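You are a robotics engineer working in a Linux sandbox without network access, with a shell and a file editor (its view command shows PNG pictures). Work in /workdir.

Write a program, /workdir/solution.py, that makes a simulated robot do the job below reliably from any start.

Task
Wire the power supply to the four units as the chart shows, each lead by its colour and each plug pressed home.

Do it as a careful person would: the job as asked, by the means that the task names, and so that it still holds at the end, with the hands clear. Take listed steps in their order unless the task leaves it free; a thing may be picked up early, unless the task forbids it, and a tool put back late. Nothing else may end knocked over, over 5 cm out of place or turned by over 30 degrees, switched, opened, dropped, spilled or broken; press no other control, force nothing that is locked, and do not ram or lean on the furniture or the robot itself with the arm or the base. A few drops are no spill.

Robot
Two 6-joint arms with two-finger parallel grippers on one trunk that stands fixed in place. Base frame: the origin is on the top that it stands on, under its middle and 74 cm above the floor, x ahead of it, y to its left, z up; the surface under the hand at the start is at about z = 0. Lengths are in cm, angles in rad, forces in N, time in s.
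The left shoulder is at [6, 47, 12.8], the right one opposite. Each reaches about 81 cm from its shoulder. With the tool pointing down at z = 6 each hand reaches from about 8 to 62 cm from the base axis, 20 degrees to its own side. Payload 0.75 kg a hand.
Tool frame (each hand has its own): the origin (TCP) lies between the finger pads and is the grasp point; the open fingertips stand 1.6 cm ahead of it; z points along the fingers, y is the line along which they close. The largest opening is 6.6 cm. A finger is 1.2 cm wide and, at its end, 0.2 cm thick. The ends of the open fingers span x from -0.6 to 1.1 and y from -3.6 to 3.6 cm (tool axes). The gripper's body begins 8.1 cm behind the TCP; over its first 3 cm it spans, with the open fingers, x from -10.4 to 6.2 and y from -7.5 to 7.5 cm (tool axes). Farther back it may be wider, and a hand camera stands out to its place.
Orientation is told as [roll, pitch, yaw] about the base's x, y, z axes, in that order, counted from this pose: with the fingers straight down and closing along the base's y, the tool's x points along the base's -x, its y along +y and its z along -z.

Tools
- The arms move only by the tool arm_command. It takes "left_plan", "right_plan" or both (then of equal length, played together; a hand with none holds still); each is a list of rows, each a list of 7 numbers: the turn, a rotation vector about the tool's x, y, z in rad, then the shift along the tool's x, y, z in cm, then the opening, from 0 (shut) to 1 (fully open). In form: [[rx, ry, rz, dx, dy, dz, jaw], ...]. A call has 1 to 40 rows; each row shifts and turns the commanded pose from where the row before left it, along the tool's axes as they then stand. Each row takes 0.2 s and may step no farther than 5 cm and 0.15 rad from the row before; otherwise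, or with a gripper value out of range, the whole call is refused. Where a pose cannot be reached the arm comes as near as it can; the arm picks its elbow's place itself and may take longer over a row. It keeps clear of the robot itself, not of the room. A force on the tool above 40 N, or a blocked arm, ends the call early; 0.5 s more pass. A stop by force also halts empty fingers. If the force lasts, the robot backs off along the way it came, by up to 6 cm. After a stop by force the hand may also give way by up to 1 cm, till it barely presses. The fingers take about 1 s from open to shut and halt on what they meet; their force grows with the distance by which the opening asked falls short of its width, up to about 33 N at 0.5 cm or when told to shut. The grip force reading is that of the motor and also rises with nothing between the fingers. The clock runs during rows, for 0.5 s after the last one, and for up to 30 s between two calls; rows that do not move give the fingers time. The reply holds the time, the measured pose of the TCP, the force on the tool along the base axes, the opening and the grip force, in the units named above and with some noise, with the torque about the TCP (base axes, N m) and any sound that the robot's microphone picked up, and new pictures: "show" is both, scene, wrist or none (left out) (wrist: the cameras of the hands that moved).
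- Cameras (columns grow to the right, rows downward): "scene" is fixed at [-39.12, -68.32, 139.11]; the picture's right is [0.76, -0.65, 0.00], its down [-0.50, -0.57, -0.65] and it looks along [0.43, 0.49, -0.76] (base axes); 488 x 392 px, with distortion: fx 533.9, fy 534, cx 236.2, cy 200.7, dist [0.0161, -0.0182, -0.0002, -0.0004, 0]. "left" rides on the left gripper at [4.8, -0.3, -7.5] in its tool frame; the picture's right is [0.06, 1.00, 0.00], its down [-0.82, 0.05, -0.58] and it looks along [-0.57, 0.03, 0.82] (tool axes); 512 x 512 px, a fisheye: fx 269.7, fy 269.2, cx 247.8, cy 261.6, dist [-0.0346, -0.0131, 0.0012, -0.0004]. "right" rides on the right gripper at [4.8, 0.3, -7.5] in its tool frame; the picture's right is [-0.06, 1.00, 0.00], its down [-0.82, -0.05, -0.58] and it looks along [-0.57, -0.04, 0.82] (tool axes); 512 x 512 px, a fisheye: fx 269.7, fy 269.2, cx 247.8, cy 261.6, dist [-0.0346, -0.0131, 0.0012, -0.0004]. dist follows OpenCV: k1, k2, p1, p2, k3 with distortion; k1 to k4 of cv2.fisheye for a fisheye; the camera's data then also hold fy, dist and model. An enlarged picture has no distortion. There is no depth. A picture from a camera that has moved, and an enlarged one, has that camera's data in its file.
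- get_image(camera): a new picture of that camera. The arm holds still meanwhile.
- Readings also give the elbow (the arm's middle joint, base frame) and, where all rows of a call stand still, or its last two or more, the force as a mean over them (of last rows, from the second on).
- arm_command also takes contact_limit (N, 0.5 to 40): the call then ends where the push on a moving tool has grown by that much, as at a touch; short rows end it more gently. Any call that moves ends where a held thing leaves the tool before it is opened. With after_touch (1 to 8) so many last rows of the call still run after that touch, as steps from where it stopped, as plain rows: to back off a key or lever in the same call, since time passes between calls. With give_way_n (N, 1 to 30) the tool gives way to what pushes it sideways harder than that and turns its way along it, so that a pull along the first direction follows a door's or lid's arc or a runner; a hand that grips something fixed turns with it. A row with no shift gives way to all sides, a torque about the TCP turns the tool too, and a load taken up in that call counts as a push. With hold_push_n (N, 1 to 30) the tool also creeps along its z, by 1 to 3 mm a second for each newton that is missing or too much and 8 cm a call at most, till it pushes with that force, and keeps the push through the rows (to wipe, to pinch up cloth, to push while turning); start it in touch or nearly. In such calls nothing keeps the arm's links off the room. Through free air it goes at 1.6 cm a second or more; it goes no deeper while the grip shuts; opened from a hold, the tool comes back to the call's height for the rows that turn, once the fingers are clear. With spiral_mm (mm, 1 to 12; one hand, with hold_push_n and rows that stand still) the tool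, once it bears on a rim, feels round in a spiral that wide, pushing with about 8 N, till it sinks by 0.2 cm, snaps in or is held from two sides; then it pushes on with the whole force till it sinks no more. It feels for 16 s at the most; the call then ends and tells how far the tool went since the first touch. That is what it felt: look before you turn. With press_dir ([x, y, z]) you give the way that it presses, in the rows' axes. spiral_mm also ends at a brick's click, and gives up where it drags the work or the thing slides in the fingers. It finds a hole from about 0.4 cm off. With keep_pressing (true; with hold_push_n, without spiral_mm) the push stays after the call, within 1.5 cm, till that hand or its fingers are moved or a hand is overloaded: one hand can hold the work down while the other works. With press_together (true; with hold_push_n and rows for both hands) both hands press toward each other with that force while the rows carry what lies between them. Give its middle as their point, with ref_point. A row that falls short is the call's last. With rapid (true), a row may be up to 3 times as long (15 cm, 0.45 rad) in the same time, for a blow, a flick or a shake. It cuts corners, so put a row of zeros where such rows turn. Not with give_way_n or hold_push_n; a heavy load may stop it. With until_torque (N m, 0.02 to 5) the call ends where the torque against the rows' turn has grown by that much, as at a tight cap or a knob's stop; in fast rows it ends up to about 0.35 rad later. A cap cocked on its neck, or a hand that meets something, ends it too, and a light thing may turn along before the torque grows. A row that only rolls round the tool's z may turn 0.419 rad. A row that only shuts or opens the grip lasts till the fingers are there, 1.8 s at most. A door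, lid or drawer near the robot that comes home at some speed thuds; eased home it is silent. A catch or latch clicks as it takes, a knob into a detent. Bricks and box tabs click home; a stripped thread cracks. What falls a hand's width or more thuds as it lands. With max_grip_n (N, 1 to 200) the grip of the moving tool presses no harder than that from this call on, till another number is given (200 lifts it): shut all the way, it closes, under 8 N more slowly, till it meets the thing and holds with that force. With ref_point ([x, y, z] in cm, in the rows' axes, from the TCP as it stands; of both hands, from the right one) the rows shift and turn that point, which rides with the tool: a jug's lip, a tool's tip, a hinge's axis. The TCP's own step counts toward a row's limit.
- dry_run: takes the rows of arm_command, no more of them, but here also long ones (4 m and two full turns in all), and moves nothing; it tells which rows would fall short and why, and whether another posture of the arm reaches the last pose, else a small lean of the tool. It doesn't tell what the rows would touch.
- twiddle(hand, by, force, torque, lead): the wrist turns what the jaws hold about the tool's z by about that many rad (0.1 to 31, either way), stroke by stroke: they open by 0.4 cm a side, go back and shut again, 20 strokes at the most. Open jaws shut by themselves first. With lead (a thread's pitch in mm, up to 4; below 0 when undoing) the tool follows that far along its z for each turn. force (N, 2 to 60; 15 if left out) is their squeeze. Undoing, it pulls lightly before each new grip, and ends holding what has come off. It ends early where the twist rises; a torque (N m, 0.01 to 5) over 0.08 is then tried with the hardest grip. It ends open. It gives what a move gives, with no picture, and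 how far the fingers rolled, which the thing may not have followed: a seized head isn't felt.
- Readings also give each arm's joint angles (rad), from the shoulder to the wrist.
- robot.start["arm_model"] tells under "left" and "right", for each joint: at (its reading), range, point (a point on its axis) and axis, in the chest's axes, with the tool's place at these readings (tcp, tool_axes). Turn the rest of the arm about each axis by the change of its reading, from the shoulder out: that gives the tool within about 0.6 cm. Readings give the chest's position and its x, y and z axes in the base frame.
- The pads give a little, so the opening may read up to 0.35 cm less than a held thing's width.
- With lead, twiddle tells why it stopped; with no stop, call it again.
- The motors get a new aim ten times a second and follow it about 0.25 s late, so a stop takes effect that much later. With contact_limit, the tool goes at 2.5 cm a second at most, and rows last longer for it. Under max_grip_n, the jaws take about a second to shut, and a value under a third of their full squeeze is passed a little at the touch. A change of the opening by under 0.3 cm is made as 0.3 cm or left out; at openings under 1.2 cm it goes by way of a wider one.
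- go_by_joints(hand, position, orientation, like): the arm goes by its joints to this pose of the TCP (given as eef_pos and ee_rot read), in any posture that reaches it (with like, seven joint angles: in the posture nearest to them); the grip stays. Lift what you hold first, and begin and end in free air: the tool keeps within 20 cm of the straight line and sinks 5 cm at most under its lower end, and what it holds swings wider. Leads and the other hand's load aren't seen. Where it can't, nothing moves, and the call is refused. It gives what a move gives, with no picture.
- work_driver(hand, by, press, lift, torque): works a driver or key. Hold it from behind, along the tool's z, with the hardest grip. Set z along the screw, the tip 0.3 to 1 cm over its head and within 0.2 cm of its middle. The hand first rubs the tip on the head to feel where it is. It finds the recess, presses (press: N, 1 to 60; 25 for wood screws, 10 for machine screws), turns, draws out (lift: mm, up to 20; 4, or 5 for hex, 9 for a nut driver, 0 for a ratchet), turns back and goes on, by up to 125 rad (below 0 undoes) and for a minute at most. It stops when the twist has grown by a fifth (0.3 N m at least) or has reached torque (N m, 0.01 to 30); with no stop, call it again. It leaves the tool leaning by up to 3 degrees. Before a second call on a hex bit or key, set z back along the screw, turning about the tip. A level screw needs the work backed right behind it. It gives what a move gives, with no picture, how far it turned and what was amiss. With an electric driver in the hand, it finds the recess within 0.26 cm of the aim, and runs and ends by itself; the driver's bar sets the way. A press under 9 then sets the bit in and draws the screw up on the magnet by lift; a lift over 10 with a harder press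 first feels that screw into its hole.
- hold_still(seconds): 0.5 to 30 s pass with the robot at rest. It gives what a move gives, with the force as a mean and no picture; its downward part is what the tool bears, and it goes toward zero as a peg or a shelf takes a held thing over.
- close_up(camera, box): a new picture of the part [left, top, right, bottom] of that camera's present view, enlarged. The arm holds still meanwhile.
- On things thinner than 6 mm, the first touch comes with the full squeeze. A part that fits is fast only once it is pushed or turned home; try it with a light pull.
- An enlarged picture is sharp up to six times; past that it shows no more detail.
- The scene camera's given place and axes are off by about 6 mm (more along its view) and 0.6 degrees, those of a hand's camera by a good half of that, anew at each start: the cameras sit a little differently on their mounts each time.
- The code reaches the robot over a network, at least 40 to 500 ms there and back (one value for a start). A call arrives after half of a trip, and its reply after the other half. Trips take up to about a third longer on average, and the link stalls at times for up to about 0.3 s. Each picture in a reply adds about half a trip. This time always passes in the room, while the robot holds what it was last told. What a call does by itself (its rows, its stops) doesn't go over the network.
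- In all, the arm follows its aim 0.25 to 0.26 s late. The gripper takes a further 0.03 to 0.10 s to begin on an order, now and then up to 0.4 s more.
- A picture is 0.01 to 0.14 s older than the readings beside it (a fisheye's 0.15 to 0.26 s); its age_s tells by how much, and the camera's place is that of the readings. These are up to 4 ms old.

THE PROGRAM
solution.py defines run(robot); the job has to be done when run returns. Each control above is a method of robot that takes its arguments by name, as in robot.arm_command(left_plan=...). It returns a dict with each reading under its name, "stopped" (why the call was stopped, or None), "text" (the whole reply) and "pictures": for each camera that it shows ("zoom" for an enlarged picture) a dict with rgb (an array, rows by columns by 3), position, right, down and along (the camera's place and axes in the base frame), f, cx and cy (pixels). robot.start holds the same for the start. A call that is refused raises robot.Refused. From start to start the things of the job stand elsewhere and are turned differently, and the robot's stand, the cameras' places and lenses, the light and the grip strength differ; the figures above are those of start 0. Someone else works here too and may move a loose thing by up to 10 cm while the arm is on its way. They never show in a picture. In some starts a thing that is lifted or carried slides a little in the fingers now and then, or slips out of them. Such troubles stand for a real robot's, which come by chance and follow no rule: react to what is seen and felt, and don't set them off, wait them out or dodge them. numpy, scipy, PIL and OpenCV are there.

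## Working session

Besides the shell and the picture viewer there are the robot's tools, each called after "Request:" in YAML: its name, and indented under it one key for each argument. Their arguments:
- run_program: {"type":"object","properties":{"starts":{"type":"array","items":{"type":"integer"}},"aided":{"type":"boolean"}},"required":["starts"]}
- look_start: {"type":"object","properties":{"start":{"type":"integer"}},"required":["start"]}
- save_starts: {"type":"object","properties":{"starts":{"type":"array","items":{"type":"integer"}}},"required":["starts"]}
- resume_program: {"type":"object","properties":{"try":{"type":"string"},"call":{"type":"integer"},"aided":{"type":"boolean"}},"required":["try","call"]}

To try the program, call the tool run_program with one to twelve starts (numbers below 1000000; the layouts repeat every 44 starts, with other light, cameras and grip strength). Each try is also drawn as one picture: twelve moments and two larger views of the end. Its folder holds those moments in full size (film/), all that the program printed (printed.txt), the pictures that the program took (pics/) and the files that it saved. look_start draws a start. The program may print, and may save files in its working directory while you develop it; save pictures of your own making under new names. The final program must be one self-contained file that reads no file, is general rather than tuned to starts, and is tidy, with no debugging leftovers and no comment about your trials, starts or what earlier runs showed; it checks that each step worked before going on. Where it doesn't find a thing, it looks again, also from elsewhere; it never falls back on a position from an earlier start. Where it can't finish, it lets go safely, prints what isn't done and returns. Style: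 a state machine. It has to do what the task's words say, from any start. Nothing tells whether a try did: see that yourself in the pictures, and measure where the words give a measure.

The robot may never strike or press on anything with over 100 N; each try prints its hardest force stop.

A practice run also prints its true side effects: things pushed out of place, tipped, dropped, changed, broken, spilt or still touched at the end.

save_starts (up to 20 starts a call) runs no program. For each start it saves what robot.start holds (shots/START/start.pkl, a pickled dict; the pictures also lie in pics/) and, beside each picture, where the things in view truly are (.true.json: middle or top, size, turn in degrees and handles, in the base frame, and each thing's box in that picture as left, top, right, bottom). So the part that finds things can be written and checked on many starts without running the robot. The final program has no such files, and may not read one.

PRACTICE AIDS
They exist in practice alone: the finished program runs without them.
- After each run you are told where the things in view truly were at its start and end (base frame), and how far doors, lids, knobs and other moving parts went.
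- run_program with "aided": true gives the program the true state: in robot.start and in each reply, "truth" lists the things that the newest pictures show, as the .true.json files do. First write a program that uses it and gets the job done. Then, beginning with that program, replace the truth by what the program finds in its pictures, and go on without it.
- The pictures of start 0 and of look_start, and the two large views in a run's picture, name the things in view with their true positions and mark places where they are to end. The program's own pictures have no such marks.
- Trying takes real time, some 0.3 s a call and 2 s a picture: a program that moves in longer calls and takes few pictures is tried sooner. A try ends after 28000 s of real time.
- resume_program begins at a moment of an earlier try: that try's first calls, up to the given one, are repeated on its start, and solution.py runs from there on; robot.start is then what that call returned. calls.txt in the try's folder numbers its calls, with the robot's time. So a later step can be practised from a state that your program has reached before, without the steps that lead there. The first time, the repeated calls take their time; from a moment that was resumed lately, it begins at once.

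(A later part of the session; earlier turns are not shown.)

Request:
run_program:
  starts: [30,31,32,33,34,35,36,37,38,39]
  aided: false

```text
start 30: the program ran to its end; ended at 615 s after 404 calls; force stops 0; side effects: none; picture: runs/057_start30/film.png
truly, at the start (base frame, cm): red lead middle [38.6, -5.3, 0.3]; red plug middle [30.5, -1.1, 0.7], turned 75.0 degrees; red plug middle [29.5, -5.1, 0.7], turned 75.0 degrees; blue lead middle [47.0, 47.0, 0.3]; blue plug middle [39.1, 51.6, 0.7], turned 74.0 degrees; blue plug middle [37.9, 47.6, 0.7], turned 74.0 degrees; yellow lead middle [33.0, 35.2, 0.3]; yellow plug middle [25.2, 40.1, 0.7], turned 72.0 degrees; yellow plug middle [23.9, 36.1, 0.7], turned 72.0 degrees; green lead middle [25.1, -8.8, 0.3]; green plug middle [15.8, -10.1, 0.7], turned 118.0 degrees; green plug middle [17.8, -13.8, 0.7], turned 118.0 degrees; machine base middle [35.2, 17.2, 2.3], turned -93.0 degrees; new temperature probe middle [31.2, -28.2, 2.8], turned -93.0 degrees; probe holder middle [31.2, -28.2, 1.2], turned -93.0 degrees; wiring chart middle [60.1, 10.8, 13.3], turned -86.0 degrees
truly, at the end (base frame, cm): red lead middle [34.5, 19.7, 10.9]; red plug middle [41.0, 26.8, 6.0], turned -40.0 degrees; red plug middle [30.9, 14.1, 6.0], turned 103.0 degrees; blue lead middle [38.3, 26.5, 8.0]; blue plug middle [31.6, 27.3, 6.0], turned 98.0 degrees; blue plug middle [40.7, 20.2, 6.0], turned 15.0 degrees; yellow lead middle [37.6, 8.9, 11.7]; yellow plug middle [30.6, 7.5, 6.0], turned -60.0 degrees; yellow plug middle [40.3, 13.6, 6.0], turned 8.0 degrees; green lead middle [37.1, 13.6, 10.3]; green plug middle [31.2, 20.7, 6.0], turned -58.0 degrees; green plug middle [39.9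, 6.9, 6.0], turned 167.0 degrees; head cover middle [28.1, -48.2, 6.7], turned -93.0 degrees; new temperature probe middle [31.2, -28.2, 2.8], turned -93.0 degrees; probe holder middle [31.2, -28.2, 1.2], turned -93.0 degrees; steamer head leaflet middle [59.9, -50.3, 13.3], turned -93.0 degrees

start 31: the program ran to its end; ended at 4916 s after 2583 calls; force stops 10, the hardest at 78 N; side effects: rack red a on the floor; rack red lead was torn off its end; picture: runs/057_start31/film.png
truly, at the start (base frame, cm): red lead middle [21.0, 3.0, 0.3]; red plug middle [12.8, 7.0, 0.7], turned 77.0 degrees; red plug middle [11.8, 2.9, 0.7], turned 77.0 degrees; blue lead middle [41.1, 44.9, 0.3]; blue plug middle [32.5, 48.0, 0.7], turned 83.0 degrees; blue plug middle [32.0, 43.9, 0.7], turned 83.0 degrees; yellow lead middle [18.5, 31.7, 0.3]; yellow plug middle [9.5, 33.2, 0.7], turned 94.0 degrees; yellow plug middle [9.8, 29.1, 0.7], turned 94.0 degrees; green lead middle [24.9, -14.9, 0.3]; green plug middle [15.7, -14.1, 0.7], turned 98.0 degrees; green plug middle [16.3, -18.2, 0.7], turned 98.0 degrees; steamer head leaflet middle [56.1, -50.9, 13.3], turned -90.0 degrees; head cover middle [24.3, -50.3, 6.7], turned -90.0 degrees; new temperature probe middle [26.4, -30.1, 2.8], turned -90.0 degrees; probe holder middle [26.4, -30.1, 1.2], turned -90.0 degrees
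truly, at the end (base frame, cm): red lead middle [31.4, 35.8, 2.2]; red plug middle [32.1, 39.0, 0.7], turned -37.0 degrees; blue lead middle [28.4, 27.5, 10.0]; blue plug middle [25.0, 32.9, 6.0], turned 81.0 degrees; blue plug middle [29.0, 22.1, 6.0], turned 76.0 degrees; yellow lead middle [19.0, 14.0, 8.1]; yellow plug middle [25.2, 16.7, 6.0], turned -71.0 degrees; yellow plug middle [13.7, 16.6, 6.0], turned -129.0 degrees; green lead middle [17.3, 18.5, 7.9]; green plug middle [21.5, 11.2, 6.0], turned -175.0 degrees; green plug middle [21.3, 27.4, 6.0], turned -133.0 degrees; head cover middle [24.3, -50.3, 6.7], turned -90.0 degrees; new temperature probe middle [26.4, -30.1, 2.8], turned -90.0 degrees; probe holder middle [26.4, -30.1, 1.2], turned -90.0 degrees; steamer head leaflet middle [58.0, -52.0, 13.3], turned -90.0 degrees; machine base middle [22.9, 22.4, 2.3], turned -125.0 degrees
CARRY: the yellow plug cannot be seated as it is held
PICK: the blue plug is not where it was
INSERT: socket LAMP is not to be seen
CARRY: the left arm was stopped
INSERT: socket LAMP is not to be seen
INSERT: socket LAMP is not to be seen
RELAY: the right arm is held back
FIND_PLUGS: no loose red plug is to be seen
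FIND_PLUGS: the right arm was stopped
PRESS: the left arm was stopped
PRESS: the left arm was stopped
PRESS: the left arm was stopped
PINCH_CORD: the right arm was stopped
INSERT: socket A is not to be seen
RELAY: the left arm was stopped
CARRY: the right arm was stopped
FIND_PLUGS: the left arm is held back
FIND_PLUGS: the left arm is held back
PICK: another lead has come up with the blue one
INSERT: socket PUMP is not to be seen
PICK: the left arm was stopped
PRESS: the left arm was stopped
RELEASE: the left arm was stopped
PICK: the fingers meet something beside the blue plug
INSERT: the blue plug has turned too far in the fingers
FIND_PLUGS: the right arm was stopped
FIND_PLUGS: the right arm was stopped
FIND_PLUGS: the right arm was stopped
FIND_PLUGS: the right arm was stopped
FIND_PLUGS: the right arm was stopped
FIND_PLUGS: the right arm was stopped
FIND_PLUGS: the right arm was stopped
FIND_PLUGS: the right arm was stopped
FIND_PLUGS: the right arm was stopped
FIND_PLUGS: the right arm was stopped
FIND_PLUGS: the right arm was stopped
FIND_PLUGS: the right arm was stopped
Not done: socket A has no plug that is seen to be home.
Not done: socket LAMP has no plug that is seen to be home.

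start 32: the program ran to its end; ended at 776 s after 548 calls; force stops 0; side effects: none; picture: runs/057_start32/film.png
truly, at the start (base frame, cm): red lead middle [46.6, -3.3, 0.3]; red plug middle [40.1, -2.6, 0.7], turned 72.0 degrees; red plug middle [38.8, -6.6, 0.7], turned 72.0 degrees; blue lead middle [25.8, 40.6, 0.3]; blue plug middle [17.6, 38.4, 0.7], turned 105.0 degrees; blue plug middle [18.7, 34.4, 0.7], turned 105.0 degrees; yellow lead middle [35.5, 32.1, 0.3]; yellow plug middle [29.4, 38.8, 0.7], turned 56.0 degrees; yellow plug middle [27.0, 35.4, 0.7], turned 56.0 degrees; green lead middle [45.5, -9.7, 0.3]; green plug middle [37.1, -13.3, 0.7], turned 126.0 degrees; green plug middle [39.6, -16.7, 0.7], turned 126.0 degrees; head cover middle [28.2, -50.1, 6.7], turned -93.0 degrees; steamer head leaflet middle [60.1, -51.9, 13.3], turned -93.0 degrees; new temperature probe middle [31.2, -30.0, 2.8], turned -93.0 degrees; probe holder middle [31.2, -30.0, 1.2], turned -93.0 degrees
truly, at the end (base frame, cm): red lead middle [34.2, 19.8, 10.1]; red plug middle [30.5, 12.3, 6.0], turned -86.0 degrees; red plug middle [40.5, 25.0, 6.0], turned 107.0 degrees; blue lead middle [39.1, 22.0, 10.6]; blue plug middle [40.2, 18.5, 6.0], turned -18.0 degrees; blue plug middle [31.2, 25.5, 6.0], turned 96.0 degrees; yellow lead middle [37.2, 5.3, 8.9]; yellow plug middle [30.2, 5.7, 6.0], turned -30.0 degrees; yellow plug middle [39.9, 11.8, 6.0], turned -7.0 degrees; green lead middle [32.4, 10.9, 8.7]; green plug middle [39.6, 5.3, 6.0], turned 106.0 degrees; green plug middle [30.8, 18.9, 6.0], turned -61.0 degrees; head cover middle [28.2, -50.1, 6.7], turned -93.0 degrees; new temperature probe middle [31.2, -30.0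, 2.8], turned -93.0 degrees; probe holder middle [31.2, -30.0, 1.2], turned -93.0 degrees; steamer head leaflet middle [60.1, -51.9, 13.3], turned -93.0 degrees
PICK: the red plug is not where it was
INSERT: it is not to be seen how the red plug sits in the fingers

start 33: the program ran to its end; ended at 761 s after 498 calls; force stops 0; side effects: none; picture: runs/057_start33/film.png
truly, at the start (base frame, cm): red lead middle [21.2, -3.7, 0.3]; red plug middle [16.0, 4.0, 0.7], turned 52.0 degrees; red plug middle [13.5, 0.7, 0.7], turned 52.0 degrees; blue lead middle [22.8, 34.3, 0.3]; blue plug middle [15.8, 33.4, 0.7], turned 80.0 degrees; blue plug middle [15.1, 29.3, 0.7], turned 80.0 degrees; yellow lead middle [32.4, 28.3, 0.3]; yellow plug middle [24.3, 32.7, 0.7], turned 75.0 degrees; yellow plug middle [23.2, 28.6, 0.7], turned 75.0 degrees; green lead middle [28.1, -16.3, 0.3]; green plug middle [19.9, -12.2, 0.7], turned 76.0 degrees; green plug middle [18.9, -16.3, 0.7], turned 76.0 degrees; machine base middle [31.2, 11.3, 2.3], turned -89.0 degrees; wiring chart middle [54.6, 12.9, 13.3], turned -89.0 degrees; new temperature probe middle [30.2, -34.3, 2.8], turned -89.0 degrees; probe holder middle [30.2, -34.3, 1.2], turned -89.0 degrees
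truly, at the end (base frame, cm): red lead middle [29.2, 15.4, 12.6]; red plug middle [27.2, 7.6, 6.0], turned -56.0 degrees; red plug middle [36.4, 20.9, 6.0], turned -12.0 degrees; blue lead middle [34.0, 20.4, 8.4]; blue plug middle [27.0, 20.8, 6.0], turned 108.0 degrees; blue plug middle [36.5, 14.4, 6.0], turned -7.0 degrees; yellow lead middle [30.0, 5.1, 13.2]; yellow plug middle [27.4, 1.0, 6.0], turned -49.0 degrees; yellow plug middle [36.6, 7.7, 6.0], turned 2.0 degrees; green lead middle [34.1, 9.0, 10.1]; green plug middle [36.7, 1.1, 6.0], turned -131.0 degrees; green plug middle [27.1, 14.1, 6.0], turned -57.0 degrees; head cover middle [28.4, -54.5, 6.7], turned -89.0 degrees; new temperature probe middle [30.2, -34.3, 2.8], turned -89.0 degrees; probe holder middle [30.2, -34.3, 1.2], turned -89.0 degrees; steamer head leaflet middle [60.2, -54.4, 13.3], turned -89.0 degrees
PICK: the red plug lies too close to something
CARRY: the left arm was stopped
PICK: the yellow plug lies too close to something

start 34: the program ran to its end; ended at 750 s after 480 calls; force stops 0; side effects: none; picture: runs/057_start34/film.png
truly, at the start (base frame, cm): red lead middle [22.9, -4.2, 0.3]; red plug middle [14.9, 0.1, 0.7], turned 75.0 degrees; red plug middle [13.8, -3.9, 0.7], turned 75.0 degrees; blue lead middle [35.9, 43.2, 0.3]; blue plug middle [26.9, 41.9, 0.7], turned 112.0 degrees; blue plug middle [28.5, 38.0, 0.7], turned 112.0 degrees; yellow lead middle [41.2, 25.3, 0.3]; yellow plug middle [34.6, 31.6, 0.7], turned 60.0 degrees; yellow plug middle [32.5, 28.0, 0.7], turned 60.0 degrees; green lead middle [19.0, -16.7, 0.3]; green plug middle [13.8, -9.1, 0.7], turned 48.0 degrees; green plug middle [11.0, -12.3, 0.7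], turned 48.0 degrees; machine base middle [31.2, 9.0, 2.3], turned -92.0 degrees; wiring chart middle [57.1, 8.9, 13.3], turned -89.0 degrees; new temperature probe middle [28.2, -36.4, 2.8], turned -92.0 degrees; probe holder middle [28.2, -36.4, 1.2], turned -92.0 degrees
truly, at the end (base frame, cm): red lead middle [28.9, 13.4, 7.4]; red plug middle [27.0, 5.6, 6.0], turned -144.0 degrees; red plug middle [36.7, 18.5, 6.0], turned 8.0 degrees; blue lead middle [34.0, 17.7, 8.8]; blue plug middle [27.4, 18.8, 6.0], turned 101.0 degrees; blue plug middle [36.6, 11.9, 6.0], turned 15.0 degrees; yellow lead middle [28.1, 3.9, 10.4]; yellow plug middle [26.8, -1.0, 6.0], turned -51.0 degrees; yellow plug middle [36.4, 5.3, 6.0], turned -1.0 degrees; green lead middle [31.9, 3.4, 9.7]; green plug middle [27.2, 12.2, 6.0], turned -72.0 degrees; green plug middle [36.2, -1.2, 6.0], turned -147.0 degrees; head cover middle [25.5, -56.5, 6.7], turned -92.0 degrees; new temperature probe middle [28.2, -36.4, 2.8], turned -92.0 degrees; probe holder middle [28.2, -36.4, 1.2], turned -92.0 degrees; steamer head leaflet middle [57.3, -57.9, 13.3], turned -92.0 degrees
PICK: the blue plug is not where it was

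start 35: the program ran to its end; ended at 737 s after 441 calls; force stops 0; side effects: none; picture: runs/057_start35/film.png
truly, at the start (base frame, cm): red lead middle [27.8, 1.4, 0.3]; red plug middle [18.8, 2.5, 0.7], turned 96.0 degrees; red plug middle [19.2, -1.7, 0.7], turned 96.0 degrees; blue lead middle [29.1, 37.2, 0.4]; blue plug middle [21.7, 41.8, 0.7], turned 63.0 degrees; blue plug middle [19.8, 38.1, 0.7], turned 63.0 degrees; yellow lead middle [37.0, 36.1, 0.3]; yellow plug middle [28.2, 38.4, 0.7], turned 89.0 degrees; yellow plug middle [28.1, 34.2, 0.7], turned 89.0 degrees; green lead middle [45.0, -18.0, 0.3]; green plug middle [36.5, -18.7, 0.7], turned 99.0 degrees; green plug middle [37.1, -22.8, 0.7], turned 99.0 degrees; machine base middle [37.1, 13.1, 2.3], turned -90.0 degrees; wiring chart middle [60.9, 2.9, 13.3], turned -94.0 degrees; new temperature probe middle [35.4, -32.4, 2.8], turned -90.0 degrees; probe holder middle [35.4, -32.4, 1.2], turned -90.0 degrees
truly, at the end (base frame, cm): red lead middle [34.5, 17.8, 8.3]; red plug middle [33.1, 9.6, 6.0], turned -56.0 degrees; red plug middle [42.5, 22.7, 6.0], turned 25.0 degrees; blue lead middle [37.2, 16.0, 11.6]; blue plug middle [33.2, 22.8, 6.0], turned -74.0 degrees; blue plug middle [42.6, 16.1, 6.0], turned 99.0 degrees; yellow lead middle [34.8, 6.0, 10.4]; yellow plug middle [42.5, 9.5, 6.0], turned -77.0 degrees; yellow plug middle [33.1, 3.0, 6.0], turned -58.0 degrees; green lead middle [35.0, 8.4, 11.9]; green plug middle [42.4, 2.9, 6.0], turned -158.0 degrees; green plug middle [33.1, 16.2, 6.0], turned -132.0 degrees; head cover middle [33.3, -52.6, 6.7], turned -90.0 degrees; new temperature probe middle [35.4, -32.4, 2.8], turned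 -90.0 degrees; probe holder middle [35.4, -32.4, 1.2], turned -90.0 degrees; scrap tray middle [26.7, -73.4, 1.1], turned -90.0 degrees

start 36: the program ran to its end; ended at 713 s after 422 calls; force stops 0; side effects: none; picture: runs/057_start36/film.png
truly, at the start (base frame, cm): red lead middle [23.2, -5.2, 0.7]; red plug middle [14.1, -4.2, 0.7], turned 100.0 degrees; red plug middle [14.9, -8.4, 0.7], turned 100.0 degrees; blue lead middle [41.0, 45.7, 0.3]; blue plug middle [32.3, 42.8, 0.7], turned 123.0 degrees; blue plug middle [34.6, 39.2, 0.7], turned 123.0 degrees; yellow lead middle [41.6, 27.5, 0.3]; yellow plug middle [35.0, 33.8, 0.7], turned 60.0 degrees; yellow plug middle [32.9, 30.1, 0.7], turned 60.0 degrees; green lead middle [39.9, -15.0, 0.3]; green plug middle [31.3, -18.0, 0.7], turned 122.0 degrees; green plug middle [33.5, -21.6, 0.7], turned 122.0 degrees; machine base middle [35.3, 9.7, 2.3], turned -97.0 degrees; wiring chart middle [62.4, 1.3, 13.3], turned -96.0 degrees; new temperature probe middle [28.5, -35.3, 2.8], turned -97.0 degrees; probe holder middle [28.5, -35.3, 1.2], turned -97.0 degrees
truly, at the end (base frame, cm): red lead middle [36.3, 12.0, 13.1]; red plug middle [41.6, 18.9, 6.0], turned -140.0 degrees; red plug middle [30.7, 6.9, 6.0], turned 100.0 degrees; blue lead middle [38.0, 18.4, 8.1]; blue plug middle [32.3, 20.0, 6.0], turned 105.0 degrees; blue plug middle [40.8, 12.4, 6.0], turned 20.0 degrees; yellow lead middle [31.8, 5.0, 7.9]; yellow plug middle [30.0, 0.3, 6.0], turned -63.0 degrees; yellow plug middle [40.0, 5.8, 6.0], turned 14.0 degrees; green lead middle [36.4, 7.4, 13.5]; green plug middle [31.5, 13.5, 6.0], turned 96.0 degrees; green plug middle [39.3, -0.7,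 6.0], turned -132.0 degrees; head cover middle [24.2, -55.1, 6.7], turned -97.0 degrees; new temperature probe middle [28.5, -35.3, 2.8], turned -97.0 degrees; probe holder middle [28.5, -35.3, 1.2], turned -97.0 degrees; steamer head leaflet middle [55.8, -59.2, 13.3], turned -97.0 degrees
PICK: the green plug lies too close to something

start 37: the program ran to its end; ended at 706 s after 415 calls; force stops 0; side effects: none; picture: runs/057_start37/film.png
truly, at the start (base frame, cm): red lead middle [33.4, -9.2, 0.3]; red plug middle [24.6, -6.7, 0.7], turned 87.0 degrees; red plug middle [24.4, -10.9, 0.7], turned 87.0 degrees; blue lead middle [36.3, 37.4, 0.3]; blue plug middle [29.7, 43.8, 0.7], turned 59.0 degrees; blue plug middle [27.6, 40.2, 0.7], turned 59.0 degrees; yellow lead middle [20.0, 28.3, 0.3]; yellow plug middle [10.9, 26.9, 0.7], turned 112.0 degrees; yellow plug middle [12.5, 23.0, 0.7], turned 112.0 degrees; green lead middle [34.4, -24.3, 0.3]; green plug middle [27.6, -18.1, 0.7], turned 61.0 degrees; green plug middle [25.6, -21.7, 0.7], turned 61.0 degrees; machine base middle [31.6, 12.0, 2.3], turned -87.0 degrees; wiring chart middle [56.6, 22.7, 13.3], turned -84.0 degrees; new temperature probe middle [32.4, -33.5, 2.8], turned -87.0 degrees; probe holder middle [32.4, -33.5, 1.2], turned -87.0 degrees
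truly, at the end (base frame, cm): red lead middle [29.3, 16.2, 12.7]; red plug middle [27.6, 8.5, 6.0], turned -61.0 degrees; red plug middle [36.3, 22.2, 6.1], turned -14.0 degrees; blue lead middle [31.5, 15.4, 6.9]; blue plug middle [36.7, 15.7, 6.0], turned -66.0 degrees; blue plug middle [26.9, 21.7, 6.0], turned 107.0 degrees; yellow lead middle [34.2, 2.8, 9.2]; yellow plug middle [37.0, 9.1, 6.0], turned -142.0 degrees; yellow plug middle [27.9, 1.9, 6.0], turned -66.0 degrees; green lead middle [33.9, 10.1, 8.7]; green plug middle [27.2, 15.1, 6.0], turned -69.0 degrees; green plug middle [37.3, 2.4, 6.0], turned -114.0 degrees; head cover middle [31.5, -53.8, 6.7], turned -87.0 degrees; new temperature probe middle [32.4, -33.5, 2.8], turned -87.0 degrees; probe holder middle [32.4, -33.5, 1.2], turned -87.0 degrees; wiring chart middle [56.6, 22.7, 13.3], turned -84.0 degrees

start 38: the program ran to its end; ended at 850 s after 528 calls; force stops 0; side effects: none; picture: runs/057_start38/film.png
truly, at the start (base frame, cm): red lead middle [28.9, -3.9, 0.3]; red plug middle [20.9, 1.1, 0.7], turned 68.0 degrees; red plug middle [20.2, -3.1, 0.7], turned 69.0 degrees; blue lead middle [28.3, 45.2, 0.3]; blue plug middle [22.8, 52.5, 0.7], turned 50.0 degrees; blue plug middle [20.2, 49.3, 0.7], turned 50.0 degrees; yellow lead middle [24.3, 32.7, 0.3]; yellow plug middle [17.7, 31.6, 0.7], turned 80.0 degrees; yellow plug middle [17.0, 27.4, 0.7], turned 80.0 degrees; green lead middle [32.9, -14.0, 0.6]; green plug middle [24.1, -14.6, 0.6], turned -93.0 degrees; green plug middle [25.2, -17.9, 0.7], turned -55.0 degrees; head cover middle [27.0, -46.9, 6.7], turned -92.0 degrees; steamer head leaflet middle [58.9, -48.3, 13.3], turned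 -92.0 degrees; new temperature probe middle [29.7, -26.8, 2.8], turned -92.0 degrees; probe holder middle [29.7, -26.8, 1.2], turned -92.0 degrees
truly, at the end (base frame, cm): red lead middle [35.2, 20.6, 11.4]; red plug middle [38.1, 28.2, 6.0], turned 85.0 degrees; red plug middle [28.5, 15.3, 6.0], turned -55.0 degrees; blue lead middle [37.3, 25.4, 7.4]; blue plug middle [28.9, 28.5, 6.0], turned 90.0 degrees; blue plug middle [38.1, 21.7, 6.0], turned 12.0 degrees; yellow lead middle [34.5, 10.7, 11.6]; yellow plug middle [38.0, 15.1, 6.0], turned 179.0 degrees; yellow plug middle [28.4, 8.7, 6.0], turned -70.0 degrees; green lead middle [32.7, 14.3, 9.2]; green plug middle [37.8, 8.5, 6.0], turned 111.0 degrees; green plug middle [28.7, 21.9, 6.0], turned 121.0 degrees; head cover middle [27.0, -46.9, 6.7], turned -92.0 degrees; new temperature probe middle [29.7, -26.8, 2.8], turned -92.0 degrees; probe holder middle [29.7, -26.8, 1.2], turned -92.0 degrees; steamer head leaflet middle [58.9, -48.3, 13.3], turned -92.0 degrees
PICK: the blue plug lies too close to something
CARRY: the left arm was stopped

start 39: the program ran to its end; ended at 781 s after 660 calls; force stops 0; side effects: none; picture: runs/057_start39/film.png
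truly, at the start (base frame, cm): red lead middle [23.9, -5.4, 0.3]; red plug middle [14.8, -4.3, 0.7], turned 96.0 degrees; red plug middle [15.3, -8.5, 0.7], turned 96.0 degrees; blue lead middle [28.6, 41.4, 0.3]; blue plug middle [19.4, 41.5, 0.7], turned 103.0 degrees; blue plug middle [20.4, 37.4, 0.7], turned 103.0 degrees; yellow lead middle [38.7, 33.4, 0.3]; yellow plug middle [29.6, 34.6, 0.7], turned 96.0 degrees; yellow plug middle [30.1, 30.4, 0.7], turned 96.0 degrees; green lead middle [32.9, -16.0, 0.3]; green plug middle [24.0, -18.2, 0.7], turned 117.0 degrees; green plug middle [25.8, -21.9, 0.7], turned 117.0 degrees; machine base middle [30.4, 10.4, 2.3], turned -92.0 degrees; wiring chart middle [53.4, 4.1, 13.3], turned -97.0 degrees; new temperature probe middle [27.1, -35.0, 2.8], turned -92.0 degrees; probe holder middle [27.1, -35.0, 1.2], turned -92.0 degrees
truly, at the end (base frame, cm): red lead middle [27.8, 14.2, 8.4]; red plug middle [26.1, 7.0, 6.0], turned -32.0 degrees; red plug middle [35.9, 19.8, 6.0], turned 20.0 degrees; blue lead middle [29.8, 15.7, 8.0]; blue plug middle [35.8, 13.2, 6.0], turned 65.0 degrees; blue plug middle [26.6, 20.2, 6.0], turned -27.0 degrees; yellow lead middle [27.2, 6.2, 9.4]; yellow plug middle [25.9, 0.3, 6.0], turned -69.0 degrees; yellow plug middle [35.5, 6.6, 6.0], turned 1.0 degrees; green lead middle [29.0, 6.3, 13.1]; green plug middle [35.3, 0.0, 6.0], turned -151.0 degrees; green plug middle [26.3, 13.6, 6.0], turned -134.0 degrees; head cover middle [24.3, -55.1, 6.7], turned -92.0 degrees; new temperature probe middle [27.1, -35.0, 2.8], turned -92.0 degrees; probe holder middle [27.1, -35.0, 1.2], turned -92.0 degrees; steamer head leaflet middle [56.2, -56.7, 13.3], turned -92.0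 degrees
PICK: the green plug keeps moving away
```

```bash
cd /workdir && ls runs/057_start31 | head && cat runs/057_start31/printed.txt | head -60 && wc -l runs/057_start31/calls.txt && head -30 runs/057_start31/calls.txt && wc -l src/*.py
```

```text
calls.txt
film
film.png
pics
printed.txt
solution.py
CARRY: the yellow plug cannot be seated as it is held
PICK: the blue plug is not where it was
INSERT: socket LAMP is not to be seen
CARRY: the left arm was stopped
INSERT: socket LAMP is not to be seen
INSERT: socket LAMP is not to be seen
RELAY: the right arm is held back
FIND_PLUGS: no loose red plug is to be seen
FIND_PLUGS: the right arm was stopped
PRESS: the left arm was stopped
PRESS: the left arm was stopped
PRESS: the left arm was stopped
PINCH_CORD: the right arm was stopped
INSERT: socket A is not to be seen
RELAY: the left arm was stopped
CARRY: the right arm was stopped
FIND_PLUGS: the left arm is held back
FIND_PLUGS: the left arm is held back
PICK: another lead has come up with the blue one
INSERT: socket PUMP is not to be seen
PICK: the left arm was stopped
PRESS: the left arm was stopped
RELEASE: the left arm was stopped
PICK: the fingers meet something beside the blue plug
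INSERT: the blue plug has turned too far in the fingers
FIND_PLUGS: the right arm was stopped
FIND_PLUGS: the right arm was stopped
FIND_PLUGS: the right arm was stopped
FIND_PLUGS: the right arm was stopped
FIND_PLUGS: the right arm was stopped
FIND_PLUGS: the right arm was stopped
FIND_PLUGS: the right arm was stopped
FIND_PLUGS: the right arm was stopped
FIND_PLUGS: the right arm was stopped
FIND_PLUGS: the right arm was stopped
FIND_PLUGS: the right arm was stopped
FIND_PLUGS: the right arm was stopped
Not done: socket A has no plug that is seen to be home.
Not done: socket LAMP has no plug that is seen to be home.
2576 runs/057_start31/calls.txt
1 2.8 s arm_command
2 6.4 s arm_command
3 6.6 s get_image
4 9.6 s arm_command
5 9.8 s get_image
6 14.7 s arm_command
7 14.8 s get_image
8 16.9 s arm_command
9 17.1 s get_image
10 25.7 s arm_command
11 25.9 s get_image
12 32.6 s arm_command
13 36.2 s arm_command
14 36.4 s get_image
15 41.2 s arm_command
16 41.4 s get_image
17 46.0 s arm_command
18 46.2 s get_image
19 50.2 s arm_command
20 50.5 s get_image
21 52.4 s arm_command
22 52.6 s get_image
23 56.1 s arm_command
24 59.5 s arm_command
25 59.7 s get_image
26 62.6 s arm_command
27 62.7 s get_image
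28 69.6 s arm_command
29 71.2 s arm_command
30 71.4 s get_image
   101 src/10_geometry.py
   128 src/20_view.py
   181 src/30_base.py
    58 src/35_chart.py
   283 src/40_plug.py
    76 src/45_cord.py
    68 src/50_kinematics.py
    71 src/55_calibration.py
   146 src/60_room.py
   325 src/65_planner.py
   255 src/67_tactics.py
   243 src/70_arm.py
   115 src/75_cell.py
   806 src/80_job.py
  2856 total
```

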